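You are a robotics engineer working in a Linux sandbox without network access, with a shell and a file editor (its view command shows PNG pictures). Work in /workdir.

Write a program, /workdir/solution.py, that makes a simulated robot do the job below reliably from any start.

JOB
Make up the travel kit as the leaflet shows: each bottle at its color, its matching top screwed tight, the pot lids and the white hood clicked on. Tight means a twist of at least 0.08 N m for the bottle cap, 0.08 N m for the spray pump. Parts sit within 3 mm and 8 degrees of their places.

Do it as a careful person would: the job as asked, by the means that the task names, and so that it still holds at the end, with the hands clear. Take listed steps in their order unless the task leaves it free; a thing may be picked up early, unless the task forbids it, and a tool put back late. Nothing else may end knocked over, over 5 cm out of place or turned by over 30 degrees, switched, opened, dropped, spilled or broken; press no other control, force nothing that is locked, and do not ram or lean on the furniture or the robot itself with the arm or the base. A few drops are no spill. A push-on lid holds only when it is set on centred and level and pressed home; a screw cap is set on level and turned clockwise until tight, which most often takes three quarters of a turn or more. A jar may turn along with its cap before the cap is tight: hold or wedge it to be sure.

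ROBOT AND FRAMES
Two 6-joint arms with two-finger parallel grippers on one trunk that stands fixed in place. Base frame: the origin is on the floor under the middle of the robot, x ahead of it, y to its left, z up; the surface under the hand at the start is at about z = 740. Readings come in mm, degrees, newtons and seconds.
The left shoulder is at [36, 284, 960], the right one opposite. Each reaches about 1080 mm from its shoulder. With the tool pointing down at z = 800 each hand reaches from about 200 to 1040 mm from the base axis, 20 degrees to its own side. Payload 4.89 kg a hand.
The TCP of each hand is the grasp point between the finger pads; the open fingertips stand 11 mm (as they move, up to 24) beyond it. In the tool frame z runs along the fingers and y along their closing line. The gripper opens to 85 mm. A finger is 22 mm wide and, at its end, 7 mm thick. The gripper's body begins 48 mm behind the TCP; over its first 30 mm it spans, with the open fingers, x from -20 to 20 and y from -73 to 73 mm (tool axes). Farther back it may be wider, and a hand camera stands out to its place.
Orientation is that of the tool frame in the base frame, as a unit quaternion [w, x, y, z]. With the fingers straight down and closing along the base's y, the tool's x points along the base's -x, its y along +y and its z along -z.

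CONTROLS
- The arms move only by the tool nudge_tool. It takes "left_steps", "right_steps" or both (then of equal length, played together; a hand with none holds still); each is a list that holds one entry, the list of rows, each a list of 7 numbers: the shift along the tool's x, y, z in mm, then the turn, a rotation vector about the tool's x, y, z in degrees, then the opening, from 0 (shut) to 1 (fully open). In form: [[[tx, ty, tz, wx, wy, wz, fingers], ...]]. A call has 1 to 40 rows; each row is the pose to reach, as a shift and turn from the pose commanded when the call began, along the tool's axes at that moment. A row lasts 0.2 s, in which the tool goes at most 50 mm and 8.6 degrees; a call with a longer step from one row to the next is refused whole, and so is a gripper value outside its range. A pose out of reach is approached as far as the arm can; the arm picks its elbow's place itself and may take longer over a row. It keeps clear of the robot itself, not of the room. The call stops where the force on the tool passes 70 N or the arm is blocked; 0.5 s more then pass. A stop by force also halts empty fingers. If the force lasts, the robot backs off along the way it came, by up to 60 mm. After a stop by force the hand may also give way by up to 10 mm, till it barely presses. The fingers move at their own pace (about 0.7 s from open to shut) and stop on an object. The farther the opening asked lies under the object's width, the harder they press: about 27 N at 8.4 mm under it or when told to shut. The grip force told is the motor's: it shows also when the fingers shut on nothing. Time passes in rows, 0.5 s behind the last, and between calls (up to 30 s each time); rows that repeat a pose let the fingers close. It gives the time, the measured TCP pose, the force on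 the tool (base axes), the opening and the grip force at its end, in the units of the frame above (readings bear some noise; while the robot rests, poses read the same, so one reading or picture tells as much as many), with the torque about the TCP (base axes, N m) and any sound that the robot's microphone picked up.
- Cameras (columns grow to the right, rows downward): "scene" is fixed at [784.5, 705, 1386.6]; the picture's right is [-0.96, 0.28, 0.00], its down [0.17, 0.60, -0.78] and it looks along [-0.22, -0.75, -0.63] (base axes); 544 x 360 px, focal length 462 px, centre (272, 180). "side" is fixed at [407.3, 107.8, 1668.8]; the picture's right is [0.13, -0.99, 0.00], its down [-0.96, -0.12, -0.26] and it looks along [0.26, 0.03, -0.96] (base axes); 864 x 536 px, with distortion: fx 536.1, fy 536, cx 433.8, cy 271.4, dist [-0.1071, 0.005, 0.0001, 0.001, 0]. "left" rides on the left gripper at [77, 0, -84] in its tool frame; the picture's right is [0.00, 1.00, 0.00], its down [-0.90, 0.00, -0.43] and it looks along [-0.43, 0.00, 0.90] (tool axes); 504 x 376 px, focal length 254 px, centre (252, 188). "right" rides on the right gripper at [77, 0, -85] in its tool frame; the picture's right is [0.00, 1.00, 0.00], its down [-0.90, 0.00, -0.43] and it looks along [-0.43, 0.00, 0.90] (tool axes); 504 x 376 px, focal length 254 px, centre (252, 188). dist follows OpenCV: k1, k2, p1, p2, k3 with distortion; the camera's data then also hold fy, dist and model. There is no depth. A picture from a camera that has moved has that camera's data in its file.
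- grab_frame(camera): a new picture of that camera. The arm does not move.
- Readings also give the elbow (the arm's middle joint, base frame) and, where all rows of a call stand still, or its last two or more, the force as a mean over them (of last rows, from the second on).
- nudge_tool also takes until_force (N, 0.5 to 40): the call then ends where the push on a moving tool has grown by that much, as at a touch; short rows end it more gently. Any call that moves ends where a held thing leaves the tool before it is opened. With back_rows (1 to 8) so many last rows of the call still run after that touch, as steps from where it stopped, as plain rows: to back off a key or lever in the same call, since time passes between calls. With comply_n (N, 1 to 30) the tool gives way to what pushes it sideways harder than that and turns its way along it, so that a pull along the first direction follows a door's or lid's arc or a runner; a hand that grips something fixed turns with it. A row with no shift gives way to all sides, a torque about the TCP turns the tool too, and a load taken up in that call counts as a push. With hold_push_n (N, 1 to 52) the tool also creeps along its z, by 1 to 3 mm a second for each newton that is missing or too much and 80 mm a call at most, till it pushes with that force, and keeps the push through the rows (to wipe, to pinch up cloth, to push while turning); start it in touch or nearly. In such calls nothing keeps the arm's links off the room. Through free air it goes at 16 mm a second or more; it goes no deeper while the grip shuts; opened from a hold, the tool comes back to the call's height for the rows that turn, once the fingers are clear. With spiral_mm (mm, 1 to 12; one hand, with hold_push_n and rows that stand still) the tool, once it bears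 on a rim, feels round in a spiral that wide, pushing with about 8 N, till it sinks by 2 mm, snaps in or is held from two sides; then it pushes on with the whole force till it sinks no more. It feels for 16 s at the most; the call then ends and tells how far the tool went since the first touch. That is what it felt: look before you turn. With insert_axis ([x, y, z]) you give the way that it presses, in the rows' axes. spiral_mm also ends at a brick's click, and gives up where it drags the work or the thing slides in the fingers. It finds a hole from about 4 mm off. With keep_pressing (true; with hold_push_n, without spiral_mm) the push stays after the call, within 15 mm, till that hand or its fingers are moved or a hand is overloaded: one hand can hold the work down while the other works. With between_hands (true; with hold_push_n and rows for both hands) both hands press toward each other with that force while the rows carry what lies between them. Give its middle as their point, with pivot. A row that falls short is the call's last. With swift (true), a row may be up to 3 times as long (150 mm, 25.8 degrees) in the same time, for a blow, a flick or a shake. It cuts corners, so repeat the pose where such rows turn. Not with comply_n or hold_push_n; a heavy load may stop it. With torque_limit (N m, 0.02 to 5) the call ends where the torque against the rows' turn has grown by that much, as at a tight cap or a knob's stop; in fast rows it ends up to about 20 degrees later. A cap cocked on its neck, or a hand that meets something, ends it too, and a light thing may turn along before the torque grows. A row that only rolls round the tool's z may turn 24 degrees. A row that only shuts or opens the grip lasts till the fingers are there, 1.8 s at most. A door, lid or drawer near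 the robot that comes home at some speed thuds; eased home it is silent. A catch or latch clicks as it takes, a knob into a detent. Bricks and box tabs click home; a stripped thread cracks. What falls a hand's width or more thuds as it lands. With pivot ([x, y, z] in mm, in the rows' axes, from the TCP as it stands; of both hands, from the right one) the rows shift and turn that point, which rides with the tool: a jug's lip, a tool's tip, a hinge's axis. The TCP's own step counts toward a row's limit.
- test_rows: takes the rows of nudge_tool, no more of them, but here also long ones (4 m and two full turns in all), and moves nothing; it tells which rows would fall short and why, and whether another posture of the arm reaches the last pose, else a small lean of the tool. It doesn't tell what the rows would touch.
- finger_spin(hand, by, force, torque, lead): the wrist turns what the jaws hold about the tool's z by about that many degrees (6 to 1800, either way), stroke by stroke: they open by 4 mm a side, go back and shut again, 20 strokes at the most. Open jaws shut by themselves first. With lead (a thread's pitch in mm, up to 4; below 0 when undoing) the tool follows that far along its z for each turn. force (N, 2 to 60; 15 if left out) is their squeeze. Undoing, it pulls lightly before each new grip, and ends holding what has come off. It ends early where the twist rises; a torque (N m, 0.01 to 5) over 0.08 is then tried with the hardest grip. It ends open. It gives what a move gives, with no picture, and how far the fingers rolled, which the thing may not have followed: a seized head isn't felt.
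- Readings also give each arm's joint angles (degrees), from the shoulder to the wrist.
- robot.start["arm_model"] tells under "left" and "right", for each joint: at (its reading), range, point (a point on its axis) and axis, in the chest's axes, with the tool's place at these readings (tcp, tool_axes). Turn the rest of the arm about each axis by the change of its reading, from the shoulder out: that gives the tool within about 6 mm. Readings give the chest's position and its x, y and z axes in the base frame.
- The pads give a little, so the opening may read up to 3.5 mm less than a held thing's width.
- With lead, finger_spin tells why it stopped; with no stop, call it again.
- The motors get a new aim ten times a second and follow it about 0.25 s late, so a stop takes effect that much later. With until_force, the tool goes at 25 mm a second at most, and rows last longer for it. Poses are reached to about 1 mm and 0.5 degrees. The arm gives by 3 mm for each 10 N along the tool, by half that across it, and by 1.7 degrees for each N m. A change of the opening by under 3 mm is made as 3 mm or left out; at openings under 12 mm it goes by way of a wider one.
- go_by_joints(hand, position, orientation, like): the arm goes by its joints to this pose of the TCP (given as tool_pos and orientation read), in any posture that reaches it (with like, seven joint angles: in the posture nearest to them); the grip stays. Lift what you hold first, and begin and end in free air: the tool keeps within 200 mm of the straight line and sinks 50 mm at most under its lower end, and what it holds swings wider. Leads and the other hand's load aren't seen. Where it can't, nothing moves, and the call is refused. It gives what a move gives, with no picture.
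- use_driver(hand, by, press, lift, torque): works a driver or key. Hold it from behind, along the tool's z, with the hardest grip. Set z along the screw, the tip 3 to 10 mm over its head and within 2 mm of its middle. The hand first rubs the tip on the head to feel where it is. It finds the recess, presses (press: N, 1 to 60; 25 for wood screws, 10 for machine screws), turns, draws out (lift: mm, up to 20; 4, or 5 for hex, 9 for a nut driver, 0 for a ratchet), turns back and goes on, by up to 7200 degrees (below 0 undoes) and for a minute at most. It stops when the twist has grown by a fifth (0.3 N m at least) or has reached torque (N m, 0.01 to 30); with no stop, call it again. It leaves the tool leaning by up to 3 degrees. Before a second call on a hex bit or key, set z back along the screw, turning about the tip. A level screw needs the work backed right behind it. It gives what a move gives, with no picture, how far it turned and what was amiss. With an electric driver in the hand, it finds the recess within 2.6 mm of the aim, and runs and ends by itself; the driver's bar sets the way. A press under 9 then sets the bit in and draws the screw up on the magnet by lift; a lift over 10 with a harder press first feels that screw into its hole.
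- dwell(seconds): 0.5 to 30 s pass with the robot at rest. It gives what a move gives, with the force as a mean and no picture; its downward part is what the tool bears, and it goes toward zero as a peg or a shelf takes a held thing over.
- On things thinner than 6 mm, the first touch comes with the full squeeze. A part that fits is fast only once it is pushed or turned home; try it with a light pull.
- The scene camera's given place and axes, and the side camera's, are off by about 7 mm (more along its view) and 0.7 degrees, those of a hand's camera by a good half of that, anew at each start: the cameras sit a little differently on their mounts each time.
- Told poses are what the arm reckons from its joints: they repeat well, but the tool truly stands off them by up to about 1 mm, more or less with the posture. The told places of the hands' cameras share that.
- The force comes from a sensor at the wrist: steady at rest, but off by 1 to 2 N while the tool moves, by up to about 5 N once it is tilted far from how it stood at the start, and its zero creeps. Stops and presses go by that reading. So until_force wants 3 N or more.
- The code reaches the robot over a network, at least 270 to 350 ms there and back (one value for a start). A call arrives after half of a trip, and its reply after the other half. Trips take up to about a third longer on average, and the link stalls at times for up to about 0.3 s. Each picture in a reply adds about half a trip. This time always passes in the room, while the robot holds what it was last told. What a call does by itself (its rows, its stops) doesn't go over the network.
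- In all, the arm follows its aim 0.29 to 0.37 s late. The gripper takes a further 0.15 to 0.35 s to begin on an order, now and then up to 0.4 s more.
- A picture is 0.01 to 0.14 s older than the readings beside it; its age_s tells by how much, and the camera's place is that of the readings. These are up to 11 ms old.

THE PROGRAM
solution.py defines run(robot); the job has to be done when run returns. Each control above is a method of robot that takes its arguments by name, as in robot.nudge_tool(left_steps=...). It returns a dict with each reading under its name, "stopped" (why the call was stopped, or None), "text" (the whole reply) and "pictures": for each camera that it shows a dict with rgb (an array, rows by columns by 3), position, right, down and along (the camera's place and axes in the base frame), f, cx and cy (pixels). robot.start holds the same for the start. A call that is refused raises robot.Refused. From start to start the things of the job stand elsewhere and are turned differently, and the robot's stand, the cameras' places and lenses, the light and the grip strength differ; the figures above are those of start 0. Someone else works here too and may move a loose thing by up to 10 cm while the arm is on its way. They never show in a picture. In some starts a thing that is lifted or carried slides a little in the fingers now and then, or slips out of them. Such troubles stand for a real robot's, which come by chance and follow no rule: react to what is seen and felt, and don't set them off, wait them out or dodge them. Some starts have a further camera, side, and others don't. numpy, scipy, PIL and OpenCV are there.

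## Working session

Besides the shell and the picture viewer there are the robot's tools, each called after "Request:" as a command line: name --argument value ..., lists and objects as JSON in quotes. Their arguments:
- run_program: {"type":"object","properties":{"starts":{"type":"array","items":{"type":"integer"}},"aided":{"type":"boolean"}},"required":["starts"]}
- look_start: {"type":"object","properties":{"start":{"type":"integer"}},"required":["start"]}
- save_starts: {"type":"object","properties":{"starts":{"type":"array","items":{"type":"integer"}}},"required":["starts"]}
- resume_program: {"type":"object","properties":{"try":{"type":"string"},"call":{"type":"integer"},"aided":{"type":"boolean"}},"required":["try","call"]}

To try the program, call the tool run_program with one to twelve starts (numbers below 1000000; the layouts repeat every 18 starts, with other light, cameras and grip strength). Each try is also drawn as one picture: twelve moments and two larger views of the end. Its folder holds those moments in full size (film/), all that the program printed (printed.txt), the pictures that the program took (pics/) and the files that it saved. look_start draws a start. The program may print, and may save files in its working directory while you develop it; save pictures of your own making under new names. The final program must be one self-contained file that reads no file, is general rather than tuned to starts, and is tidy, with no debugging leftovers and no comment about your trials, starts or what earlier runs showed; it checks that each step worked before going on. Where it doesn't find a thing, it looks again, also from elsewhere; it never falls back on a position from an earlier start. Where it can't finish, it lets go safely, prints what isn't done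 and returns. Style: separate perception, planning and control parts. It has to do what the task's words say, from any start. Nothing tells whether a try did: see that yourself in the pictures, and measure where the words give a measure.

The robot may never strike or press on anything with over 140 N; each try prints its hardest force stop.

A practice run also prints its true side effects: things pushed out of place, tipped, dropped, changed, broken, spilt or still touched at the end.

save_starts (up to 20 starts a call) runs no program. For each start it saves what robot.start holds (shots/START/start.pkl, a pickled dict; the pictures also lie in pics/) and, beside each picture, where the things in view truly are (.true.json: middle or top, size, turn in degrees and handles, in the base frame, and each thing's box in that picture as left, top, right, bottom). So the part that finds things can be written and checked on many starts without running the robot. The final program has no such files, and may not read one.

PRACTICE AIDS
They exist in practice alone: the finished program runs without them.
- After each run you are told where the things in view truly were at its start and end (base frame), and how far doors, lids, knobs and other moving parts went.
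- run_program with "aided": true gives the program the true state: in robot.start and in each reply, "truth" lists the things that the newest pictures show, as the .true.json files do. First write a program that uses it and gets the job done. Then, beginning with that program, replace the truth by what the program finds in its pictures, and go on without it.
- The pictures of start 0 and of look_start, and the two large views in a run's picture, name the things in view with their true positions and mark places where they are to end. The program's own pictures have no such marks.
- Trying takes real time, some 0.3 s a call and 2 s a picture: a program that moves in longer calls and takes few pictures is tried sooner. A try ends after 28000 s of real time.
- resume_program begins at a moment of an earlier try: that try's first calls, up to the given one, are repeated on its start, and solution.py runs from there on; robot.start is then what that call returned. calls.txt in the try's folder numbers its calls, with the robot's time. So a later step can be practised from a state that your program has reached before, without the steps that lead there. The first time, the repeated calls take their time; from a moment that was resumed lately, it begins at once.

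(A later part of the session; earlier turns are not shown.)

```bash
cd /workdir; cat src/c1_perception.py src/c2_search.py
```

```text
# ======================================================================================
# Perception: pictures, and fitting shapes to their edges
# ======================================================================================


@dataclass
class Calibration:
    """How a camera truly sits relative to its told place, and how it shows the caddy's grey."""
    correction: np.ndarray = field(default_factory=lambda: np.eye(4))
    grey: tuple = (54, 52, 49)


def ramp(values, zero, one):
    return np.clip((values - zero) / (one - zero), 0, 1)


class View:
    """One picture with its camera."""

    OPPONENTS = np.array([[0.3, 0.45, 0.25], [0.9, -0.9, 0], [0.45, 0.45, -0.9]], np.float32)

    # Hue, its tolerance, and the saturations at which a pixel begins to count and counts fully.
    HUES = {"pink": (342, 16, 0.15, 0.35), "yellow": (44, 11, 0.35, 0.58),
            "teal": (174, 26, 0.15, 0.38), "blue": (216, 20, 0.2, 0.35),
            "orange": (21, 12, 0.4, 0.55), "red": (8, 11, 0.4, 0.55)}

    def __init__(self, picture, calibration=None, tool=None, gap=None):
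        self.rgb = cv2.GaussianBlur(np.asarray(picture["rgb"], np.float32), (0, 0), 0.7)
        axes = np.column_stack([picture["right"], picture["down"], picture["along"]])
        self.told = make_pose(Rotation.from_matrix(axes).as_matrix(), picture["position"])
        self.focal = picture["f"]
        self.centre = np.array([picture["cx"], picture["cy"]]) - 0.5
        self.radial = picture.get("dist", (0, 0))[:2]
        self.calibration, self.tool, self.gap = calibration or Calibration(), tool, gap
        self.colour_maps = {}

    @property
    def pose(self):
        return self.told @ self.calibration.correction

    def to_camera(self, points):
        return (points - self.pose[:3, 3]) @ self.pose[:3, :3]

    def project(self, points):
        local = self.to_camera(points)
        flat = np.clip(local[..., :2] / np.maximum(local[..., 2:], 1), -4, 4)
        if self.radial[0]:
            r2 = np.minimum(np.sum(flat ** 2, axis=-1, keepdims=True), 2)
            flat = flat * (1 + self.radial[0] * r2 + self.radial[1] * r2 ** 2)
        return flat * self.focal + self.centre

    @cached_property
    def clear(self):
        """The pixels that are not behind the fingers or on the picture's border."""
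        hidden = np.zeros(self.rgb.shape[:2], np.uint8)
        if self.tool is not None:
            for (outline, half), side in itertools.product(finger_prisms(self.gap), (1, -1)):
                corners = np.array([(x, side * y, z) for y, z in outline for x in (-half, half)])
                pixels = self.project(transform(self.tool, corners)).astype(np.int32)
                cv2.fillConvexPoly(hidden, cv2.convexHull(pixels), 1)
            hidden[-25:] = 1
        hidden[[0, -1]] = hidden[:, [0, -1]] = 1
        return cv2.dilate(hidden, np.ones((5, 5), np.uint8)) == 0

    def cells(self, pixels):
        height, width = self.rgb.shape[:2]
        cells = (pixels + 0.5).astype(int)
        return np.clip(cells[..., 1], 0, height - 1), np.clip(cells[..., 0], 0, width - 1)

    def shows(self, points):
        return self.clear[self.cells(self.project(points))]

    def colour(self, name):
        """How much each pixel looks like the named colour, from 0 to 1."""
        if name not in self.colour_maps:
            balanced = self.rgb / np.float32(self.calibration.grey)
            hue, saturation, value = cv2.split(cv2.cvtColor(balanced, cv2.COLOR_RGB2HSV))
            if name == "dark":
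                likeness = ramp(value, 2.0, 1.4) * ramp(saturation, 0.45, 0.3)
            elif name == "white":
                warmth = (balanced[..., 0] - balanced[..., 2]) / (value + 0.1)
                likeness = (ramp(saturation, 0.34, 0.26) * ramp(value, 0.7, 1.1)
                            * ramp(warmth, -0.025, 0.005))
            else:
                middle, tolerance, low, high = self.HUES[name]
                likeness = (ramp(np.abs(wrapped(hue - middle)), tolerance, tolerance / 2)
                            * ramp(saturation, low, high) * ramp(value, 0.3, 0.55))
            self.colour_maps[name] = likeness.astype(np.float32)
        return self.colour_maps[name]

    def likeness(self, pixels, names):
        """How much each pixel looks like the colour named for it."""
        cells = self.cells(pixels)
        return sum(self.colour(name)[cells] * (names == name) for name in set(names))

    @cached_property
    def gradients(self):
        """Slopes of brightness and colour along columns and rows, in units of a faint edge."""
        planes = self.rgb @ self.OPPONENTS.T
        slopes = [cv2.Sobel(planes, cv2.CV_32F, dx, 1 - dx) / 8 for dx in (1, 0)]
        grain = np.median(np.hypot(length(slopes[0]), length(slopes[1])))
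        faint = max(2 * grain, 0.02 * np.percentile(planes[..., 0], 70))
        return [slope / faint for slope in slopes]

    @cached_property
    def edge_maps(self):
        """For eight directions: how distinct an edge with that normal is close to each pixel."""
        gx, gy = self.gradients
        angles = np.arange(8) * np.pi / 8
        sizes = [length(gx * np.float32(np.cos(a)) + gy * np.float32(np.sin(a))) for a in angles]
        nets = (np.maximum(size - 1.2 * sizes[i - 4], 0) for i, size in enumerate(sizes))
        return np.array([cv2.dilate(net ** 2 / (net ** 2 + 3), np.ones((3, 3))) for net in nets])

    def edges_near(self, pixels, normals, reach):
        """Along each normal: the offsets at which edges cross it, and how distinct they are."""
        steps = np.arange(-np.ceil(reach) - 1, np.ceil(reach) + 2)
        tangents = normals[:, ::-1] * (-1, 1)
        across = along = 0
        for side in (-1.0, 0.0, 1.0):
            spots = (pixels + side * tangents)[:, None] + steps[:, None] * normals[:, None]
            gx, gy = (cv2.remap(slope, spots.astype(np.float32), None, cv2.INTER_CUBIC)
                      for slope in self.gradients)
            across += (gx * normals[:, None, :1] + gy * normals[:, None, 1:]) / 3
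            along += (gx * tangents[:, None, :1] + gy * tangents[:, None, 1:]) / 3
        size = length(across)
        before, here, after = size[:, :-2], size[:, 1:-1], size[:, 2:]
        peak = (here >= before) & (here > after)
        offsets = steps[1:-1] + peak * (before - after) / (2 * (before + after - 2 * here) - 1e-9)
        net = np.maximum(here - 1.2 * length(along)[:, 1:-1], 0)
        return offsets, peak * net ** 2 / (net ** 2 + 1.5)


def in_sight(points, eye, bodies):
    """Which points the eye sees past these bodies."""
    free = np.ones(len(points), bool)
    rays = unit(eye - points)
    for body in bodies:
        depth = np.sum((body.centre - points) * rays, axis=1)
        miss = length(points + depth[:, None] * rays - body.centre)
        near = np.flatnonzero(free & (miss < body.shape.radius) & (depth > -body.shape.radius))
        if len(near):
            first = np.maximum(depth[near] - body.shape.radius, 1.2)
            runs = first[:, None] + np.linspace(0, 2 * body.shape.radius, 32)
            spots = points[near, None] + runs[..., None] * rays[near, None]
            free[near] = ~body.shape.contains(transform(inverse(body.pose), spots), 0.6).any(1)
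    return free


def facing_edges(body, eye):
    """The body's edges as they show from eye: points, directions and weights."""
    points, directions, normals_a, normals_b, weights = body.shape.edges
    rays = transform(inverse(body.pose), eye) - points
    front_a, front_b = np.sum(normals_a * rays, 1) > 0, np.sum(normals_b * rays, 1) > 0
    weights = np.where(front_a != front_b, 1.0, weights * front_a)
    keep = weights > 0
    return transform(body.pose, points[keep]), directions[keep] @ body.pose[:3, :3].T, weights[keep]


class Trace:
    """A body's visible edge points in one view, with the picture's edges found near them."""

    def __init__(self, body, view, others, reach):
        points, directions, weights = facing_edges(body, view.pose[:3, 3])
        keep = view.shows(points)
        keep[keep] = in_sight(points[keep], view.pose[:3, 3], [body, *others])
        self.share = weights[keep].sum() / weights.sum()
        points, directions = points[keep], directions[keep]
        self.view, self.points = view, transform(inverse(body.pose), points)
        self.scale = view.focal / length(body.centre - view.pose[:3, 3])
        self.reach = max(reach * self.scale, 1.5)
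        self.pixels = view.project(points)
        run = view.project(points + directions) - self.pixels
        self.normals = unit(run)[:, ::-1] * (-1, 1)
        self.weights = weights[keep] * np.minimum(length(run), 1)
        if len(points):
            self.offsets, self.strengths = view.edges_near(self.pixels, self.normals, self.reach)

    def match(self, pose, width):
        """How far each point is from its likeliest edge, and how much that is trusted."""
        now = np.sum((self.view.project(transform(pose, self.points)) - self.pixels)
                     * self.normals, axis=1)
        misses = self.offsets - now[:, None]
        odds = self.strengths * np.exp(-0.5 * (misses / width) ** 2)
        total = odds.sum(axis=1)
        miss = np.sum(odds ** 2 * misses, axis=1) / (np.sum(odds ** 2, axis=1) + 1e-12)
        return miss, self.weights * total / (total + 0.3)

    def slopes(self, pose, pivot):
        """How the points move along their normals with a twist of the body, and of the camera."""
        points = transform(pose, self.points)
        local = self.view.to_camera(points)
        pull = np.c_[self.normals, -np.sum(self.normals * local[:, :2], 1) / local[:, 2]]
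        pull *= self.view.focal / local[:, 2:]
        world = pull @ self.view.pose[:3, :3].T
        return (np.c_[world, np.radians(np.cross(points - pivot, world))],
                -np.c_[pull, np.radians(np.cross(local, pull))])

    def agreement(self):
        """The share of the edge points that lie on an edge of the picture."""
        width = max(1.0, 0.7 * self.scale)
        hits = np.max(self.strengths * np.exp(-0.5 * (self.offsets / width) ** 2), axis=1)
        return hits @ self.weights / self.weights.sum()


def trace_all(body, views, others, reach):
    traces = (Trace(body, view, others, reach) for view in views)
    return [trace for trace in traces if trace.share > 0.2]


def fit_pose(body, views, spread, others=(), axes=np.eye(3), reaches=(5, 3, 1.5), camera=None):
    """A copy of the body, moved onto the edges of the views.

    spread tells how far it may shift along and turn about the axes. With a calibration given as
    camera, that camera's place on its hand is corrected along with the pose.
    """
    fitted = Body(body.shape, body.pose, body.kind)
    basis = np.kron(np.eye(2), axes)
    prior = 1 / np.r_[spread, (4, 4, 7, 0.4, 0.4, 0.4) if camera else ()] ** 2
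    moved = np.zeros(len(prior))
    for reach in reaches:
        traces = trace_all(fitted, views, others, reach)
        for narrowing in (0.6, 0.45, 0.35):
            normal, pull = np.diag(prior), -prior * moved
            for trace in traces:
                miss, trust = trace.match(fitted.pose, max(narrowing * trace.reach, 0.7))
                of_body, of_camera = trace.slopes(fitted.pose, fitted.centre)
                slopes = np.c_[of_body @ basis, of_camera][:, :len(prior)]
                normal += slopes.T @ (slopes * trust[:, None])
                pull += slopes.T @ (miss * trust)
            step = np.linalg.solve(normal, pull)
            moved += step
            twist = basis @ step[:6]
            fitted.pose = shift(twist[:3]) @ turned_about(fitted.pose, fitted.centre, twist[3:])
            if camera:
                camera.correction = camera.correction @ shift(step[6:9]) @ turn(step[9:])
    return fitted


def facing_paint(body, view, others):
    """The body's coloured points that the view's camera faces and sees, and their colours."""
    points, normals, names = body.shape.paint
    points, eye = transform(body.pose, points), view.pose[:3, 3]
    keep = np.sum(normals @ body.pose[:3, :3].T * unit(eye - points), axis=1) > 0.3
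    keep[keep] = in_sight(points[keep], eye, [body, *others])
    return points[keep], names[keep]


@dataclass
class Verdict:
    """How well a body agrees with some views."""
    edges: float = 0.0
    colour: float = 0.0
    seen: float = 0.0
    evidence: float = -np.inf

    @property
    def score(self):
        return self.edges * ramp(self.colour, 0.2, 0.7)


def judge(body, views, others=()):
    traces = trace_all(body, views, others, 1.5)
    if not traces:
        return Verdict()
    agreement = np.array([trace.agreement() for trace in traces])
    shares = np.array([trace.share for trace in traces])
    likeness = [[0.0]]
    for trace in traces:
        points, names = facing_paint(body, trace.view, others)
        shown = trace.view.shows(points)
        if shown.any():
            likeness.append(trace.view.likeness(trace.view.project(points[shown]), names[shown]))
    return Verdict(agreement @ shares / shares.sum(), np.concatenate(likeness).mean(), shares.sum(),
                   (agreement - 0.35) @ [trace.weights.sum() for trace in traces])


# ======================================================================================
# Perception: finding things
# ======================================================================================

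TABLE_GUESS = 740.0
WORK_AREA = ((-370, 245), (-225, 100))
CONVINCING, PLAUSIBLE = 0.52, 0.36

# How far a fit may shift a body along x, y and z, and turn it about them.
ON_TABLE = (4, 4, 0.05, 0.05, 0.05, 6)
SEATED = (2, 2, 0.05, 0.05, 0.05, 1)
UPRIGHT = (2, 2, 4, 0.05, 0.05, 1)
GRIPPED = (0.1, 3, 0.05, 0.05, 0.05, 0.05)
STILL_IN_HAND = (2, 0.1, 0.5, 0.1, 1, 0.1)
ANYHOW = (6, 6, 6, 12, 12, 12)


def spot_caddy(view):
    """The place where a view shows three rims of the right colours in a row: score and body."""
    step = 3.0
    x, y = np.meshgrid(np.arange(200, 1200, step), np.arange(-700, 700, step))
    plane = np.stack([x, y, np.full(x.shape, TABLE_GUESS + CADDY_TOP)], axis=-1)
    pixels = view.project(plane).astype(np.float32)

    def seen_from_above(colour, inner, outer):
        radius = step * np.hypot(*np.mgrid[-10:11, -10:11])
        ring = np.float32((radius >= inner) & (radius <= outer))
        flat = cv2.remap(view.colour(colour) * view.clear, pixels, None, cv2.INTER_LINEAR)
        return cv2.filter2D(flat, -1, ring / ring.sum())

    hollow = seen_from_above("dark", 0, 12) ** 2
    rims = {colour: np.sqrt(np.maximum(seen_from_above(colour, 17, 27) * hollow, 0))
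            for colour in BOTTLE_POCKETS}
    best = (0.0, None)
    for yaw in range(0, 360, 3):
        scores = 1.0
        for colour, pocket in BOTTLE_POCKETS.items():
            dx, dy = transform(turn(Z, yaw), np.array(pocket))[:2] / step
            scores = scores * cv2.warpAffine(rims[colour], np.array([[1, 0, -dx], [0, 1, -dy]]),
                                             x.shape[::-1])
        if scores.max() > best[0]:
            place = plane.reshape(-1, 3)[scores.argmax()] - Z * CADDY_TOP
            best = (scores.max(), Body(CADDY, shift(place) @ turn(Z, yaw)))
    return best


def find_caddy(views):
    """The caddy as the clearest of these views shows it, or None."""
    found = []
    for view in views:
        score, caddy = spot_caddy(view)
        if score > 0.002:
            caddy = fit_pose(caddy, [view], (8, 8, 12, 0.5, 0.5, 4), reaches=(12, 8, 5, 3))
            verdict = judge(caddy, [view])
            caddy.pose = (shift((*caddy.pose[:2, 3], TABLE_GUESS))
                          @ turn(Z, azimuth(caddy.pose[:3, 0])))
            if verdict.score > PLAUSIBLE and verdict.seen > 0.5:
                found.append((verdict.score * verdict.seen, caddy))
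    return max(found, key=lambda pair: pair[0])[1] if found else None


def caddy_grey(caddy, views):
    """The colour in which these views show the caddy's grey top."""
    samples = []
    for view in views:
        points, names = facing_paint(caddy, view, ())
        points = points[(names == "dark") & view.shows(points)]
        samples.append(view.rgb[view.cells(view.project(points))])
    return tuple(np.median(np.vstack(samples), axis=0))


def resting_orientations(shape, tilt):
    if tilt in (0, 180):
        yaws = [0] if shape.is_round else range(0, 90, 15)
    else:
        yaws = range(0, 360, 15)
    return [turn(Z, yaw) @ turn(X, tilt) for yaw in yaws]


def support_height(caddy, points):
    """The height of what lies under these points: a pot's pocket, the caddy or the table."""
    local = transform(inverse(caddy.pose), points) * (1, 1, 0) + Z
    heights = CADDY_TOP * CADDY.contains(local)
    for x, y, floor in POT_POCKETS:
        heights[length(local[:, :2] - (x, y)) < 10] = floor
    return caddy.pose[2, 3] + heights


def coarse_scores(body, offsets, views):
    """How well the body, shifted by each offset, agrees with the views in outline and colour."""
    totals = np.full((5, len(offsets)), 1e-6)
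    for view in views:
        if not view.shows(body.centre + offsets).any():
            continue
        points, directions, weights = facing_edges(body, view.pose[:3, 3])
        keep = np.arange(len(points)) % (len(points) // 70 + 1) == 0
        keep[keep] = in_sight(points[keep], view.pose[:3, 3], [body])
        points, directions, weights = points[keep], directions[keep], weights[keep]
        run = view.project(points + directions) - view.project(points)
        bins = np.rint(azimuth(run) / 22.5 + 4).astype(int) % 8
        cells = view.cells(view.project(points + offsets[:, None]))
        shown = view.clear[cells] * weights / weights.sum()
        totals[0] += np.sum(view.edge_maps[(bins, *cells)] * shown, axis=1)
        totals[1] += shown.sum(axis=1)
        points, names = facing_paint(body, view, ())
        points, names = points[::len(points) // 30 + 1], names[::len(points) // 30 + 1]
        pixels = view.project(points + offsets[:, None])
        shown = view.clear[view.cells(pixels)]
        totals[2] += np.sum(view.likeness(pixels, names) * shown, axis=1)
        totals[3] += shown.sum(axis=1)
    return totals[0] / (totals[1] + 0.3) * ramp(totals[2] / (totals[3] + 1), 0.1, 0.8)


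def scan(shape, tilt, caddy, views, others, count):
    """The most promising poses of a shape that rests at this tilt somewhere in the work area."""
    grid = np.array(list(itertools.product(*(np.arange(a, b, 3.0) for a, b in WORK_AREA), [0])))
    spots = transform(caddy.pose, grid)
    colour, anchor = shape.anchor
    spots[:, 2] = (support_height(caddy, spots)
                   - transform(turn(X, tilt), shape.corners - anchor)[:, 2].min())
    votes = np.full((2, len(spots)), 1e-6)
    for view in views:
        cells = view.cells(view.project(spots))
        votes += view.clear[cells] * np.array([cv2.blur(view.colour(colour), (11, 11))[cells],
                                               np.ones(len(spots))])
    keep = (votes[0] > 0.3 * votes[1]) & (votes[1] > 0.5)
    for other in others:
        keep[keep] = ~other.shape.contains(transform(inverse(other.pose), spots[keep]), -3)
    spots, tiles = spots[keep], (grid[keep, :2] // 48) @ (1, 100)
    found = []
    for tile in np.unique(tiles):
        near = spots[tiles == tile]
        for orientation in resting_orientations(shape, tilt):
            body = Body(shape, shift(near.mean(0)) @ orientation @ shift(-anchor))
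            scores = coarse_scores(body, near - near.mean(0), views)
            found.append((scores.max(), shift(near[scores.argmax()] - near.mean(0)) @ body.pose))
    poses = []
    for _, pose in sorted(found, key=lambda pair: -pair[0]):
        if len(poses) < count and not any(
                length(transform(pose, anchor) - transform(other, anchor)) < 8
                and length(rotation_vector(pose @ inverse(other))) < 25 for other in poses):
            poses.append(pose)
    return poses


def overlaps(body, others):
    points, _, names = body.shape.paint
    points = transform(body.pose, points[names == body.shape.anchor[0]])
    return any(other.shape.contains(transform(inverse(other.pose), points), 2).mean() > 0.12
               for other in others if other.shape is not CADDY)


def find(shape, tilts, caddy, views, others, least, guesses=()):
    """The body of this shape that the views show best apart from others, if it scores least.

    guesses are poses to try first. The shape is then searched for as resting at each tilt, and
    at last as leaning on something.
    """
    obstacles, tried = [caddy, *others], list(guesses)

    def fits(poses, spread, reaches=(5, 3, 1.5)):
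        bodies = (fit_pose(Body(shape, pose), views, spread, obstacles, reaches=reaches)
                  for pose in poses)
        judged = [(judge(body, views, obstacles), body) for body in bodies]
        return [(verdict, body) for verdict, body in judged
                if verdict.score > PLAUSIBLE and verdict.seen > 0.7 and not overlaps(body, others)]

    def convinced():
        return any(verdict.score > CONVINCING for verdict, _ in candidates)

    candidates = fits(guesses, ON_TABLE)
    for tilt in tilts:
        if not convinced():
            poses = scan(shape, tilt, caddy, views, others, 5)
            candidates += fits(poses, ON_TABLE)
            tried += poses
    if not convinced() and tilts != (0,):
        candidates += [(replace(verdict, edges=verdict.edges - 0.08), body)
                       for verdict, body in fits(tried, ANYHOW, (9, 7, 5, 3, 1.5))]
    verdict, body = max(candidates, key=lambda pair: pair[0].score, default=(Verdict(), None))
    if verdict.score < least:
        return None
    ends = [(judge(body, views, obstacles), body)]
    if 180 in tilts:
        ends += fits([body.pose @ shift(2 * shape.middle) @ turn(X, 180)], ON_TABLE)
    return max(ends, key=lambda pair: pair[0].evidence)[1]


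def fit_in_hand(part, view):
    """The held part as the hand's own view shows it, or None; it may have slid outward."""
    axes = view.tool[:3, :3]
    best = (Verdict(), None)
    for outward, across in itertools.product((0, 6, 12), (0, -5, 5)):
        moved = Body(part.shape, shift(axes @ (across, 0, outward)) @ part.pose, part.kind)
        for freedom in (2, 0.1):
            fitted = fit_pose(moved, [view], (1, 0.1, freedom, 0.1, 2, 0.1), axes=axes)
            if (fitted.centre - part.centre) @ axes[:, 2] > 0:
                break
        verdict = judge(fitted, [view])
        if verdict.score > best[0].score:
            best = (verdict, fitted)
        if verdict.score > CONVINCING:
            break
    return best[1] if best[0].score > PLAUSIBLE else None
```

```bash
cd /workdir; cat src/d_planning.py
```

```text
# ======================================================================================
# Planning
# ======================================================================================

TALLEST_PART = 95.0


class Setback(Exception):
    """An attempt did not work out; the message says what was seen or felt."""


class Relief:
    """The heights of what stands on the table, widened by several margins.

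    It is drawn in the caddy's frame. The leaflets lean back behind the caddy, and the next work
    place begins beyond the scrap tray; both are kept clear of as a whole.
    """

    MARGINS, TABLE = (1.5, 4, 8, 16), 2.0
    ORIGIN, SIZE = np.array([-520, -420]), (1000, 900)
    LEAFLET_FOOT, LEAFLET_SLOPE, LEAFLET_TOP, WALL = 98, 1.96, 270, 330
    NEIGHBOUR, NEIGHBOUR_TOP = -375, 190

    def __init__(self, frame, bodies=(), floor=0.0):
        self.to_map = inverse(frame)
        self.floor = floor
        x, y = np.arange(self.SIZE[0]) + self.ORIGIN[0], np.arange(self.SIZE[1]) + self.ORIGIN[1]
        self.layers = []
        for margin in self.MARGINS:
            behind = np.clip((y + margin - self.LEAFLET_FOOT) * self.LEAFLET_SLOPE, self.TABLE,
                             self.LEAFLET_TOP + margin) + 1000 * (y > self.WALL)
            beside = self.NEIGHBOUR_TOP * (x < self.NEIGHBOUR + margin)
            self.layers.append(np.maximum.outer(beside, behind).astype(np.float32))
        for body in [Body(FENCE, frame), *bodies]:
            self._draw(body)

    def _cells(self, points):
        cells = np.rint(points[..., :2] - self.ORIGIN).astype(int)
        return np.clip(cells, 0, np.subtract(self.SIZE, 1))

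    def _draw(self, body):
        points = transform(self.to_map @ body.pose, body.shape.dense_skin)
        cells = self._cells(points)
        low = np.maximum(cells.min(0) - 18, 0)
        high = np.minimum(cells.max(0) + 19, self.SIZE)
        patch = np.full(high - low, -99, np.float32)
        np.maximum.at(patch, tuple((cells - low).T), points[:, 2])
        for margin, layer in zip(self.MARGINS, self.layers):
            disc = cv2.getStructuringElement(cv2.MORPH_ELLIPSE, (2 * int(margin + 0.5) + 1,) * 2)
            window = layer[low[0]:high[0], low[1]:high[1]]
            np.maximum(window, cv2.dilate(patch, disc) + 0.6 * margin, out=window)

    def overlap(self, points, level=-1):
        """How far each set of points would have to rise to be clear by that level's margin."""
        return self._overlaps(points, [level])[0]

    def crowding(self, points):
        """How close each set of points comes to things; infinite where it would touch them."""
        touch, *nearness = self._overlaps(points, range(len(self.MARGINS)))
        return np.where(touch > 0, np.inf, np.array([4, 1.5, 0.6]) @ ramp(np.array(nearness), 0, 12))

    def _overlaps(self, points, levels):
        points = transform(self.to_map, points)
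        cells = self._cells(points) @ (self.SIZE[1], 1)
        return [(np.maximum(self.layers[level].take(cells), self.floor) - points[..., 2]).max(-1)
                for level in levels]

    def room(self, spots):
        """How far the bare table reaches round each spot."""
        bare = np.uint8(self.layers[0] <= self.TABLE)
        cells = self._cells(transform(self.to_map, spots))
        return cv2.distanceTransform(bare, cv2.DIST_L2, 5)[cells[:, 0], cells[:, 1]]


def rise_needed(model, relief, tools, carried):
    """How far each tool pose must rise for the hand, its load and the arm to pass freely."""
    return np.maximum(relief.overlap(transform(tools, carried)),
                      relief.overlap(model.link_points(tools)) + 15)


def sweep(start, goal, long_way):
    """Tool poses from start to goal, with the yaw turned the short or the long way round."""
    (lean_a, yaw_a), (lean_b, yaw_b) = lean_and_yaw(start), lean_and_yaw(goal)
    spin = wrapped(yaw_b - yaw_a)
    spin -= long_way * np.copysign(360, spin)
    way = goal[:3, 3] - start[:3, 3]
    count = int(max(length(way) / 28, np.hypot(spin, length(lean_b - lean_a)) / 7.5)) + 1
    return np.array([shift(start[:3, 3] + t * way) @ turn(lean_a + t * (lean_b - lean_a))
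                     @ pointing_down(yaw_a + t * spin) for t in np.linspace(0, 1, count + 1)])


def plan_route(model, relief, start, goal, carried):
    """Poses that lead up from start, over everything in between, and to goal or above it."""
    halfway = shift(model.base + (480, 0, 60)) @ pointing_down(180)
    for stops in ([start, goal], [start, halfway, goal]):
        for ways in itertools.product((False, True), repeat=len(stops) - 1):
            tools = np.concatenate([sweep(*leg) for leg in zip(stops, stops[1:], ways)])
            heights = tools[:, 2, 3] + rise_needed(model, relief, tools, carried)
            heights = np.maximum(heights, min(start[2, 3], goal[2, 3]))
            padded = np.pad(heights, 1, mode="edge")
            heights = np.max([padded[:-2], heights, padded[2:]], axis=0)
            heights[[0, -1]] = np.maximum(heights[[0, -1]], tools[[0, -1], 2, 3])
            hump = np.minimum(np.maximum.accumulate(heights),
                              np.maximum.accumulate(heights[::-1])[::-1])
            tools[:, 2, 3] = np.maximum(hump, tools[:, 2, 3])
            rolls = model.solve(tools)[0][:, -1]
            least = min(model.slack(start[None])[0], 0) - 5
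            if model.slack(tools).min() > least and np.abs(np.diff(rolls)).max() < 60:
                return [tools[0], *tools]
    raise Setback("there is no clear way for the arm")


def plan_view(model, relief, target, distance, yaw, pitch, gap=FULL_GAP):
    """The reachable pose nearest to the wanted one that has target in the hand camera's view.

    Gives how much it differs from the wish, and the pose.
    """
    aim = transform(CAMERA_ON_TOOL, unit(np.array([0, -0.16, 1])) * distance)
    options = list(itertools.product(range(-165, 181, 15), (-35, -22, -10, 0, 12, 25, 38)))
    tools = np.array([shift(target) @ pointing_down(yaw + a, b) @ shift(-aim) for a, b in options])
    rises = np.maximum(rise_needed(model, relief, tools, gripper_points(gap)), 0)
    tools[:, 2, 3] += rises
    costs = np.array([abs(a) / 30 + abs(b - pitch) / 15 for a, b in options]) + rises / 20
    costs[model.slack(tools) < 4] = np.inf
    return costs.min(), tools[costs.argmin()]


def plan_parking(model, relief):
    """A pose beside the robot where the hand is out of the other arm's way and view."""
    tools = np.array([shift(model.base + (ahead, 0, 190)) @ pointing_down(180)
                      for ahead in (290, 250, 330)])
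    return tools[np.argmin(rise_needed(model, relief, tools, gripper_points(FULL_GAP)) > 0)]


MAX_LEAN = 56.0
LOOK_HEIGHT = 55.0
SPARE_AREA = ((-320, 185), (-170, 50))


@lru_cache(maxsize=None)
def grasps_on(shape, hold):
    """Tool poses in a part's frame that pinch the hold and nothing wider, and how poor each is."""
    tip, span = fingertip(hold.width), hold.high - hold.low
    if hold.by_ends:
        return np.array([shift(shape.middle) @ turn(X, side) @ shift(Z * (depth - tip))
                         for side in (90, -90) for depth in (6, 0)]), np.array([1.0, 2.0] * 2)
    pitches = [pitch for pitch in range(-180, 180, 5) if pitch % 15 == 0 or 30 < pitch % 90 < 60]
    heights = np.arange(hold.low - 7.5, hold.high + 8, 2 if span < 30 else 4)
    places = np.array([shift((x, 0, z)) for x in range(-12, 13, 2) for z in heights])
    turns = np.array([pointing_down(0, pitch) @ shift(-Z * tip) for pitch in pitches])
    poses = (places[:, None] @ turns).reshape(-1, 4, 4)
    axis = np.linspace(hold.low, hold.high, 40)
    x, _, z = transform(inverse(poses), axis[:, None] * Z).T
    pinched = (np.abs(x) < 9) & (z < tip - 2) & (z > tip - 36)
    count = pinched.sum(axis=0) + 1e-6
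    contact = span * count / len(axis)
    costs = (14 / contact + np.abs(np.sum(x * pinched, axis=0)) / count / 7
             + np.abs(axis @ pinched / count - shape.middle[2]) / 60
             + 0.7 * (np.abs(poses[:, 0, 2] * poses[:, 2, 2]) > 0.01))
    x, y, z = transform(inverse(poses), shape.coarse_skin).T
    too_wide = (np.abs(x) < 14) & (z < tip + 3) & (np.abs(y) > hold.width / 2 + 0.5)
    too_deep = (np.abs(x) < 23) & (z < tip - 42)
    good = (contact > 3.5) & ~np.any(too_wide | too_deep, axis=0)
    return poses[good], costs[good]


def symmetric_poses(shape, pose):
    """The poses in which a shape fills the same space as at pose."""
    if not shape.is_round:
        return np.array([pose @ turn(Z, roll) for roll in range(0, 360, 90)])
    level = azimuth(pose[2, :3])
    return np.array([pose @ turn(Z, level + roll) for roll in range(0, 360, 15)])


def resting_places(relief, part, tilt):
    """Poses at this tilt on the freest spots of the table."""
    grid = itertools.product(*(range(low, high + 1, 10) for low, high in SPARE_AREA), [0.0])
    spots = transform(inverse(relief.to_map), np.array(list(grid)))
    room = relief.room(spots) - part.shape.radius
    merit = np.minimum(room, 45) - length(spots - part.centre) / 20
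    chosen = []
    for index in np.argsort(-merit):
        if room[index] > -10 and all(length(spots[index] - other) > 45 for other in chosen):
            chosen.append(spots[index])
    leaning = turn(Y, tilt) @ shift(-part.shape.middle)
    rise = -transform(leaning, part.shape.corners)[:, 2].min()
    poses = np.array([shift(spot + Z * rise) @ turn(Z, yaw) @ leaning
                      for spot in chosen[:5] for yaw in range(0, 360, 30)]).reshape(-1, 4, 4)
    return poses[relief.overlap(transform(poses, part.shape.coarse_skin), 1) < relief.TABLE + 1]


@dataclass
class Transfer:
    """How a part is moved: by which arm, between which poses of the part, held how."""
    cost: float
    arm: int
    part: Body
    source: np.ndarray
    target: np.ndarray
    grasp: np.ndarray
    width: float
    opening: float
    to_seat: bool = False


class GraspPlanner:
    """Chooses the arm and the grasp for one part among the other things on the table."""

    def __init__(self, models, arm_costs, frame, bodies, part):
        self.models, self.arm_costs, self.frame = models, np.array(arm_costs), frame
        self.part, self.others = part, [body for body in bodies if body is not part]
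        self.relief = Relief(frame, self.others)

    def about(self, part, without=()):
        """A planner for this or another part, as if some things were not there."""
        bodies = [body for body in (self.part, *self.others) if body not in without]
        return GraspPlanner(self.models, self.arm_costs, self.frame, bodies, part)

    def _rough_costs(self, tools, width, opening):
        """The cost of each tool pose's lean; infinite where the fingers' ends have no room."""
        lean = angle_between(tools[..., :3, 2], -Z)
        usable = (lean < MAX_LEAN) & (np.abs(tools[..., 2, 1]) < 0.45)
        ends = np.vstack([finger_ends(width), finger_ends(opening)])
        usable[usable] = self.relief.overlap(transform(tools[usable], ends), 0) <= 0
        return np.where(usable, (lean / 40) ** 2, np.inf)

    def _costs(self, tools, width, opening):
        """For each arm, how awkward each tool pose is; infinite where blocked or out of reach."""
        shape, tools = tools.shape[:-2], tools.reshape(-1, 4, 4)
        costs = np.tile(self._rough_costs(tools, width, opening), (len(self.models), 1))
        for arm_costs, model in zip(costs, self.models):
            usable = np.isfinite(arm_costs)
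            slack = np.minimum(*(model.slack(raised(tools[usable], rise)) for rise in (0, 100)))
            links = self.relief.overlap(model.link_points(tools[usable]))
            arm_costs[usable] += np.where((slack > 0) & (links < -15),
                                          ramp(slack, 20, 0) + ramp(links, -50, -15), np.inf)
        usable = np.flatnonzero(np.isfinite(costs.min(axis=0)))
        for batch in np.array_split(usable, len(usable) // 200 + 1):
            points = transform(tools[batch], gripper_points(round(opening)))
            costs[:, batch] += self.relief.crowding(points)
        return costs.reshape(len(costs), *shape)

    def _camera_costs(self, tools):
        """The camera is best on the side away from the leaflet, where it looks at the caddy."""
        return 0.5 * (1 + tools[..., :3, 0] @ self.frame[:3, 1])

    def _best_of(self, grasps, grasp_costs, width, sources, targets, target_costs):
        openings = (width + 15, width + 8)
        picks = np.concatenate([self._costs(sources[:, None] @ grasps, width, opening) + 1.2 * rank
                                for rank, opening in enumerate(openings)], axis=1)
        usable = np.isfinite(picks.min(axis=(0, 1)))
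        if not usable.any():
            return None
        picks, grasps, tools = picks[..., usable], grasps[usable], targets[:, None] @ grasps[usable]
        places = self._costs(tools, width, openings[1]) + self._camera_costs(tools) + target_costs
        totals = (picks.min(axis=1) + places.min(axis=1) + self.arm_costs[:, None]
                  + grasp_costs[usable])
        arm, best = np.unravel_index(totals.argmin(), totals.shape)
        if np.isinf(totals[arm, best]):
            return None
        rank, source = divmod(picks[arm, :, best].argmin(), len(sources))
        return Transfer(totals[arm, best], arm, self.part, sources[source],
                        targets[places[arm, :, best].argmin()], grasps[best], width, openings[rank])

    def transfer(self, targets, hold, steepest=180, target_costs=0.0):
        """The least awkward way to one of the target poses by this hold, or None.

        steepest limits the angle between the fingers and the part's axis.
        """
        sources = symmetric_poses(self.part.shape, self.part.pose)
        grasps, costs = grasps_on(self.part.shape, hold)
        bounds = np.where(angle_between(grasps[:, :3, 2], -Z) <= steepest + 1, costs, np.inf)
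        for poses in (sources, targets):
            usable = np.isfinite(bounds)
            bounds[usable] += self._rough_costs(poses[:, None] @ grasps[usable], hold.width,
                                                hold.width + 8).min(axis=0, initial=np.inf)
        order = np.argsort(bounds)[:np.isfinite(bounds).sum()]
        if len(order) > 200:
            order = order[np.unique(np.geomspace(1, len(order), 260).astype(int)) - 1]
        best = None
        for first in range(0, len(order), 12):
            batch = order[first:first + 12]
            if best and best.cost < bounds[batch[0]] + self.arm_costs[best.arm] + 2.5:
                break
            plan = self._best_of(grasps[batch], costs[batch], hold.width, sources, targets,
                                 np.reshape(target_costs, (-1, 1)))
            if plan and (not best or plan.cost < best.cost):
                best = plan
        return best

    def _ease_of_righting(self, poses):
        """How awkward it would be to take the part, lying at each pose, with leaning fingers."""
        hold = self.part.kind.holds[0]
        grasps = np.array([shift(Z * (hold.low + hold.high) / 2) @ pointing_down(0, pitch)
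                           @ shift(-Z * (fingertip(hold.width) + 2)) for pitch in (-45, 45)])
        tools = np.array([symmetric_poses(self.part.shape, pose)[:, None] @ grasps for pose in poses])
        return self._costs(tools, hold.width, hold.width + 15).min(axis=(0, 2, 3))

    def to_table(self, tilt, holds, for_righting=False):
        """A transfer to a free spot of the table, where the part is to rest at this tilt."""
        targets = resting_places(self.relief, self.part, tilt)
        costs = self._ease_of_righting(targets) if for_righting and len(targets) else 0.0
        plans = [self.transfer(targets, hold, target_costs=costs + 2 * (hold is not holds[0]))
                 for hold in holds]
        return min(filter(None, plans), key=lambda plan: plan.cost, default=None)

    def progress(self, seat):
        """A transfer to the seat, or else to the table in a posture or place nearer to that."""
        kind, tilt = self.part.kind, self.part.tilt
        seats, main = symmetric_poses(kind.shape, seat), kind.holds[0]
        plan = self.transfer(seats, main, 20 if kind.stands_firm else MAX_LEAN)
        if not plan and kind.stands_firm:
            if upright := self.to_table(0, [main]):
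                return upright
            plan = self.transfer(seats, main)
        if plan:
            return replace(plan, to_seat=True)
        lying = [rest for rest in kind.tilts if 0 < rest < 180]
        if tilt > 20:
            plan = self.to_table(min(lying, key=lambda rest: abs(rest - tilt)),
                                 kind.holds if 60 < tilt < 120 else [main], True)
        return plan or self.set_aside()

    def set_aside(self):
        """A transfer to a freer spot that leaves the part's posture as it is."""
        kind, tilt = self.part.kind, self.part.tilt
        return self.to_table(min(kind.tilts, key=lambda rest: abs(rest - tilt)), kind.holds[:1])

    def from_above(self, offset, opening, turning):
        """The arm and the tool pose that come straight down on the part, offset along its axis."""
        tools = np.array([shift(self.part.pose[:3, 3] + Z * offset) @ pointing_down(yaw)
                          for yaw in range(0, 360, 15)])
        costs = self._costs(tools, opening, opening) + self._camera_costs(tools)
        costs += self.arm_costs[:, None]
        if turning:
            costs += np.nan_to_num([np.abs(model.solve(tools)[0][:, -1]) / 100
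                                    for model in self.models])
        arm, best = np.unravel_index(costs.argmin(), costs.shape)
        if np.isinf(costs[arm, best]):
            raise Setback(f"there is no room for the hand above the {self.part.kind.name}")
        return arm, tools[best]


def plan_move(planner, seat, loose):
    """The next transfer on the part's way to its seat; if it is hemmed in, one of a neighbour."""
    part = planner.part
    if plan := planner.progress(seat):
        return plan
    neighbours = sorted((other for other in loose if other is not part),
                        key=lambda other: length(other.centre - part.centre))
    for count in (1, 2, 3):
        if planner.about(part, without=neighbours[:count]).progress(seat):
            for other in neighbours[:count][::-1]:
                if plan := planner.about(other).set_aside():
                    return plan
    raise Setback(f"the {part.kind.name} cannot be taken as it lies")
```

```bash
cd /workdir; cat src/e_control.py; sed -n 1,260p src/f_job.py
```

```text
# ======================================================================================
# Control
# ======================================================================================


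class Hand:
    """One arm with its gripper and camera."""

    def __init__(self, robot, side):
        self.robot, self.side = robot, side
        self.model = ArmModel(side, robot.start)
        self.calibration = Calibration()
        self.sounds = []
        self._read(robot.start)
        self.opening = min(self.gap, FULL_GAP)
        self._forget_aim()

    def _read(self, reply):
        w, x, y, z = reply[f"{self.side}_orientation"]
        self.pose = make_pose(Rotation.from_quat([x, y, z, w]).as_matrix(),
                              reply[f"{self.side}_tool_pos"])
        self.gap = reply[f"{self.side}_finger_gap"]
        self.squeeze = reply[f"{self.side}_gripper_force"]
        self.force = np.array(reply[f"{self.side}_wrist_force"])
        self.sounds += [line for line in reply["text"].splitlines() if line.startswith("heard")]

    def _forget_aim(self):
        self.aim, self.arrivals = self.pose.copy(), 0

    def _refine_aim(self):
        """Rows count from the commanded pose, which the arrivals in free air tell on average."""
        miss = self.pose[:3, 3] - self.aim[:3, 3]
        twist = rotation_vector(self.pose @ inverse(self.aim))
        self.arrivals = 1 if length(miss) > 2.2 or length(twist) > 1.5 else self.arrivals + 1
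        share = 1 / min(self.arrivals, 8)
        self.aim = shift(share * miss) @ turned_about(self.aim, self.aim[:3, 3], share * twist)

    def _call(self, control, **arguments):
        """Use one of the robot's controls; gives its reply."""
        try:
            reply = control(**arguments)
        except self.robot.Refused as refusal:
            raise Setback(f"the robot refused: {refusal}") from refusal
        self._read(reply)
        return reply

    def _nudge(self, poses, **options):
        rows = []
        for pose in poses:
            step = inverse(self.aim) @ pose
            rows.append([*step[:3, 3].tolist(), *rotation_vector(step).tolist(),
                         float(self.opening / FULL_GAP)])
        options[f"{self.side}_steps"] = [rows]
        return self._call(self.robot.nudge_tool, **options)["stopped"]

    def _send(self, poses, **options):
        stop = self._nudge(poses, **options)
        self.aim = poses[-1].copy()
        if stop and "as much as was asked" not in stop:
            self._forget_aim()
            raise Setback(stop.split(";")[0])
        return bool(stop)

    def _divide(self, poses, step):
        rows, last = [], self.aim
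        for pose in poses:
            way, twist = pose[:3, 3] - last[:3, 3], rotation_vector(pose @ inverse(last))
            count = int(max(length(way) / step, length(twist) / 8.2)) + 1
            rows += [shift(t * way) @ turned_about(last, last[:3, 3], t * twist)
                     for t in np.arange(1, count + 1) / count]
            last = pose
        return rows

    def move(self, *poses, step=32):
        """Go through free air along these poses."""
        rows = self._divide([*poses, poses[-1]], step)
        for first in range(0, len(rows), 21):
            self._send(rows[first:first + 21])
        self._refine_aim()

    def travel(self, relief, goal, load=()):
        """Go to goal, or as close above it as is free, with load as points in the tool frame."""
        carried = np.vstack([gripper_points(round(self.gap)), *load])
        route = plan_route(self.model, relief, self.aim, goal, carried)
        self.move(*route)
        if length(self.pose[:3, 3] - route[-1][:3, 3]) > 6:
            self.move(route[-1])
        if length(self.pose[:3, 3] - route[-1][:3, 3]) > 6:
            raise Setback("the arm fell short of its goal")

    def feel(self, goal, force, step):
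        """Go straight toward goal until something pushes back; tells whether something did."""
        direction = unit(goal[:3, 3] - self.aim[:3, 3])
        rows = self._divide([goal], step)
        for first in range(0, len(rows), 40):
            if self._send(rows[first:first + 40], until_force=force):
                short = (self.pose[:3, 3] - self.aim[:3, 3]) @ direction
                self.aim = shift(short * direction) @ self.aim
                return True
        return False

    def seek(self, force, radius):
        """Bear down on a rim and feel round in a spiral until the held part sinks in."""
        self._nudge([self.aim] * 3, hold_push_n=force, spiral_mm=radius,
                    insert_axis=(-self.aim[2, :3]).tolist())
        self._forget_aim()

    def set_opening(self, opening):
        self.opening = opening
        self._send([self.aim])

    def look(self):
        picture = self.robot.grab_frame(camera=self.side)["pictures"][self.side]
        return View(picture, self.calibration, self.pose, self.gap)

    def hoist(self, height):
        self.move(raised(self.aim, height))

    def grip(self, width):
        """Shut the fingers; tells whether they stopped on something of this width."""
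        self.set_opening(0.0)
        return -4.0 < self.gap - width < 2.5

    def twist(self, angle, **options):
        """Turn what is between the fingers; gives how far, and whether the torque was reached."""
        reply = self._call(self.robot.finger_spin, hand=self.side, by=angle, force=20, **options)
        self._forget_aim()
        self.opening = self.gap
        return abs(reply["fingers rolled"]), "torque asked" in (reply["stopped"] or "")

# ======================================================================================
# The job
# ======================================================================================

ATTEMPTS = 10
TIGHT_TORQUE, THREAD_LEAD, LEAST_TURN = 0.18, 3.0, 180.0
CLICK_FORCE = 27.0


@dataclass(eq=False)
class Step:
    """One part's place in the kit: in the caddy, or on the part of an earlier step.

    On a rim the part would stand higher by rim; slack is how much higher it sits before it is
    screwed or pressed home. part is the part once it is there, turned how far it has been screwed.
    """
    kind: Kind
    offset: tuple
    rim: float
    base: "Step" = None
    fastening: str = None
    slack: float = 0.0
    part: Body = None
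    turned: float = 0.0
    fastened: bool = False
    done: bool = False
    attempts: int = 0


def leaflet_steps():
    bottles = {colour: Step(BOTTLES[colour], pocket, 18)
               for colour, pocket in BOTTLE_POCKETS.items()}
    caps = [Step(kind, (0, 0, 66.5), 11.5, bottles[colour], "screw", 4.7)
            for colour, kind in CAPS.items()]
    pump = Step(PUMP, (0, 0, 14.3), 11.5, bottles["pink"], "screw", 4.7)
    hood = Step(HOOD, (0, 0, 70), 17.5, pump, "press", 3.0)
    pots = [Step(POT, pocket, 8) for pocket in POT_POCKETS]
    lids = [Step(LID, (0, 0, 20), 6.6, pot, "press", 1.0) for pot in pots]
    return [*bottles.values(), *caps, pump, hood, *pots, *lids, Step(FUNNEL, FUNNEL_HOLE, 15)]


@dataclass
class Load:
    """A part in the fingers.

    in_hand is its pose in the tool frame and appearance that pose as the hand's camera alone
    tells it; taken_from is the tool pose that took it.
    """
    part: Body
    width: float
    in_hand: np.ndarray
    appearance: np.ndarray
    taken_from: np.ndarray

    @property
    def points(self):
        return transform(self.in_hand, self.part.shape.coarse_skin)


class Bench:
    """What is known of the table: the caddy, the fixtures, and the loose and seated parts."""

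    def __init__(self):
        self.steps = leaflet_steps()
        self.caddy = None
        self.fixtures, self.loose = [], []
        self.surveyed = self.all_found = False

    def bodies(self, without=None):
        seated = [step.part for step in self.steps if step.part]
        return [body for body in (self.caddy, *self.fixtures, *seated, *self.loose)
                if body is not without]

    def relief(self, without=None):
        return Relief(self.caddy.pose, self.bodies(without))

    def airspace(self):
        """The relief for travel: above every loose part, wherever someone may have put it."""
        heights = [part.shape.height for part in self.loose if part.kind is not PUMP]
        heights.append(POT.shape.height if self.surveyed and self.all_found else TALLEST_PART)
        return Relief(self.caddy.pose, self.bodies(), max(heights) + 8)

    def seat(self, step):
        """The pose in which the step's part is to end."""
        if step.base is None:
            return self.caddy.pose @ shift(step.offset)
        return make_pose(self.caddy.pose[:3, :3], step.base.part.pose[:3, 3] + step.offset)

    def sits_at(self, step, part):
        """Whether the part is on the step's seat, as far down as it should be by now."""
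        miss = transform(inverse(self.seat(step)), part.pose[:3, 3])
        highest = 2.5 if step.fastened else step.slack + 2.5
        return length(miss[:2]) < 4 and -2.5 < miss[2] < highest and part.tilt < 6

    def unseat(self, step):
        """Count the step's part as loose again, so that it is taken off and set on anew."""
        self.loose.append(step.part)
        step.part = None

    def track_caddy(self, view, held):
        """Set the caddy, and what sits in it, to where a close view shows it."""
        others = [*self.bodies(without=self.caddy), held]
        caddy = fit_pose(self.caddy, [view], (1.5, 1.5, 0.01, 0.01, 0.01, 0.1), others)
        verdict = judge(caddy, [view], others)
        if verdict.seen and verdict.edges < PLAUSIBLE:
            raise Setback("the caddy is not where it was")
        for step in self.steps:
            if step.part:
                step.part.pose = caddy.pose @ inverse(self.caddy.pose) @ step.part.pose
        self.caddy.pose = caddy.pose

    def track(self, part, views, spread=ON_TABLE, hidden_by=(), axes=np.eye(3), least=PLAUSIBLE):
        """Set the part to where the views show it; tells whether they do."""
        others = [*self.bodies(without=part), *hidden_by]
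        fitted = fit_pose(part, views, spread, others, axes)
        if judge(fitted, views, others).score < least:
            return False
        part.pose = fitted.pose
        return True

    def next_step(self):
        """The first step of the leaflet that is open and can be tried, or None."""
        return next((step for step in self.steps if not step.done and step.attempts < ATTEMPTS
                     and (not step.base or step.base.done)), None)

    def missing(self):
        """The kinds of part that are still needed but whose place is not known."""
        kinds = [step.kind for step in self.steps if not step.part]
        for part in self.loose:
            kinds.remove(part.kind)
        return kinds

    def measure(self, part, views):
        """A copy of a seated part where the views show it relative to the caddy, and a verdict."""
        caddy = fit_pose(self.caddy, views, UPRIGHT, self.bodies(without=self.caddy))
        bias, others = caddy.pose @ inverse(self.caddy.pose), self.bodies(without=part)
        fitted = fit_pose(Body(part.shape, bias @ part.pose), views, UPRIGHT, others)
        return Body(part.shape, inverse(bias) @ fitted.pose), judge(fitted, views, others)

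    def inspect(self, views):
        """Measure the topmost seated parts, and reopen the steps of those that are out of place."""
        covered = [step.base for step in self.steps if step.part]
        for step in self.steps:
            if step.part and step not in covered:
                part, verdict = self.measure(step.part, views)
                if verdict.seen > 1 and (verdict.score < PLAUSIBLE or not self.sits_at(step, part)):
                    step.part, step.done, self.surveyed = None, False, False

    def update(self, views):
        """Check the known parts against views of the whole table, and search for the others."""
        self.loose = [part for part in self.loose if self.track(part, views, least=CONVINCING)]
        self.inspect(views)
        for shape in FIXTURES:
            if not self._fixture(shape):
                fixture = find(shape, (0,), self.caddy, views, self.bodies(without=self.caddy),
                               CONVINCING)
                self.fixtures += [fixture] if fixture else []
        self.search(views, CONVINCING)
        self.all_found = bool(self._fixture(PUMP_STAND)) and not self.missing()

    def search(self, views, least):
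        """Search for the missing parts: the coloured and the large ones first."""
        for kind in sorted(self.missing(), key=lambda kind: (kind.shape.anchor[0] == "white",
                                                             -kind.shape.radius)):
            self._search_for(kind, views, least)

    def _fixture(self, shape):
        return next((fixture for fixture in self.fixtures if fixture.shape is shape), None)

    def _search_for(self, kind, views, least):
        """Find one more part of this kind, be it on a seat, in its stand or anywhere."""
        steps = [step for step in self.steps
                 if step.kind is kind and not step.part and (not step.base or step.base.part)]
        guesses = [raised(self.seat(step), rise) for step in steps
                   for rise in (0, step.slack, step.rim)]
        if kind is PUMP and self._fixture(PUMP_STAND):
            guesses.append(raised(self._fixture(PUMP_STAND).pose, 4))
        part = find(kind.shape, kind.tilts, self.caddy, views, self.bodies(without=self.caddy),
                    least, guesses)
        if part:
            part.kind = kind
            if step := next((step for step in steps if self.sits_at(step, part)), None):
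                step.part = part
            else:
                self.loose.append(part)


class Job:
    """Carries out the leaflet's steps with one hand at a time while the other is parked."""

    # Where to look from: the spot in the caddy's frame, the distance, the tool's yaw and pitch.
    CALIBRATION_LOOKS = (((0, 15), 230, 0, 25), ((0, 15), 220, 0, -22), ((0, 15), 220, 90, 12),
                         ((-120, -10), 250, 0, 8), ((0, 15), 220, -90, 12), ((120, -10), 250, 0, 8))
    SURVEY_LOOKS = (((140, 0), 270, 0, 12), ((130, -130), 270, 0, 12), ((-40, -130), 270, 0, 12),
                    ((-230, -130), 270, 0, 12), ((-220, 0), 270, 0, 12), ((-40, 10), 260, 0, 25))
    SECOND_LOOKS = (((140, 20), 230, 70, 12), ((130, -150), 230, -70, 0), ((0, 30), 230, 70, 12),
                    ((-80, -150), 230, 70, 0), ((-290, -120), 250, -70, 12),
                    ((-200, 30), 230, 70, 12))
    FINAL_LOOKS = (((0, 0), 230, 55, -22), ((0, 0), 230, 0, -22), ((0, 0), 230, -55, -22))

    def __init__(self, robot):
        self.robot = robot
        self.hands = [Hand(robot, side) for side in ("left", "right")]
        self.models = [hand.model for hand in self.hands]
        self.hand = None
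        self.bench = Bench()
        self.held = None

    # ---- Sharing the table between the arms

    def arm_costs(self):
        return [0.0 if hand is self.hand else 1.5 for hand in self.hands]

    def planner(self, part):
        return GraspPlanner(self.models, self.arm_costs(), self.bench.caddy.pose,
                            self.bench.bodies(), part)

    def park(self, hand):
        airspace = self.bench.airspace()
        hand.travel(airspace, plan_parking(hand.model, airspace))

    def use(self, arm):
        hand = self.hands[arm]
        if hand is not self.hand:
            self.park(self.hands[1 - arm])
            self.hand = hand
        return hand

    # ---- Looking

    def look_at(self, spot, distance, yaw, pitch, arm_costs=None):
        """A view of a spot of the table, by whichever hand takes it more easily."""
        frame, airspace = self.bench.caddy.pose, self.bench.airspace()
        plans = [plan_view(model, airspace, transform(frame, np.array([*spot, 20.0])), distance,
                           azimuth(-frame[:3, 1]) + yaw, pitch) for model in self.models]
        costs = np.add([cost for cost, _ in plans], arm_costs or self.arm_costs())
        if np.isinf(costs.min()):
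            return []
        hand = self.use(costs.argmin())
        hand.opening = FULL_GAP
        hand.travel(airspace, plans[costs.argmin()][1])
        return [hand.look()]

    def locate_caddy(self):
        """Find the caddy from where the hands are, or else by turning them about."""
        def spot(hands):
            scene = self.robot.grab_frame(camera="scene")["pictures"]["scene"]
            return find_caddy([hand.look() for hand in hands]) or find_caddy([View(scene)])

        caddy = spot(self.hands)
        for yaw, hand in itertools.product((180, 120, 240, 60), self.hands):
            if not caddy:
                position = hand.aim[:3, 3] * (1, 1, 0) + Z * (TABLE_GUESS + 340)
                hand.hoist(position[2] - hand.aim[2, 3])
                hand.move(*sweep(hand.aim, shift(position) @ pointing_down(yaw, 10), False))
                caddy = spot([hand])
        if not caddy:
            raise Setback("the caddy was not found")
        self.bench.caddy = caddy
```

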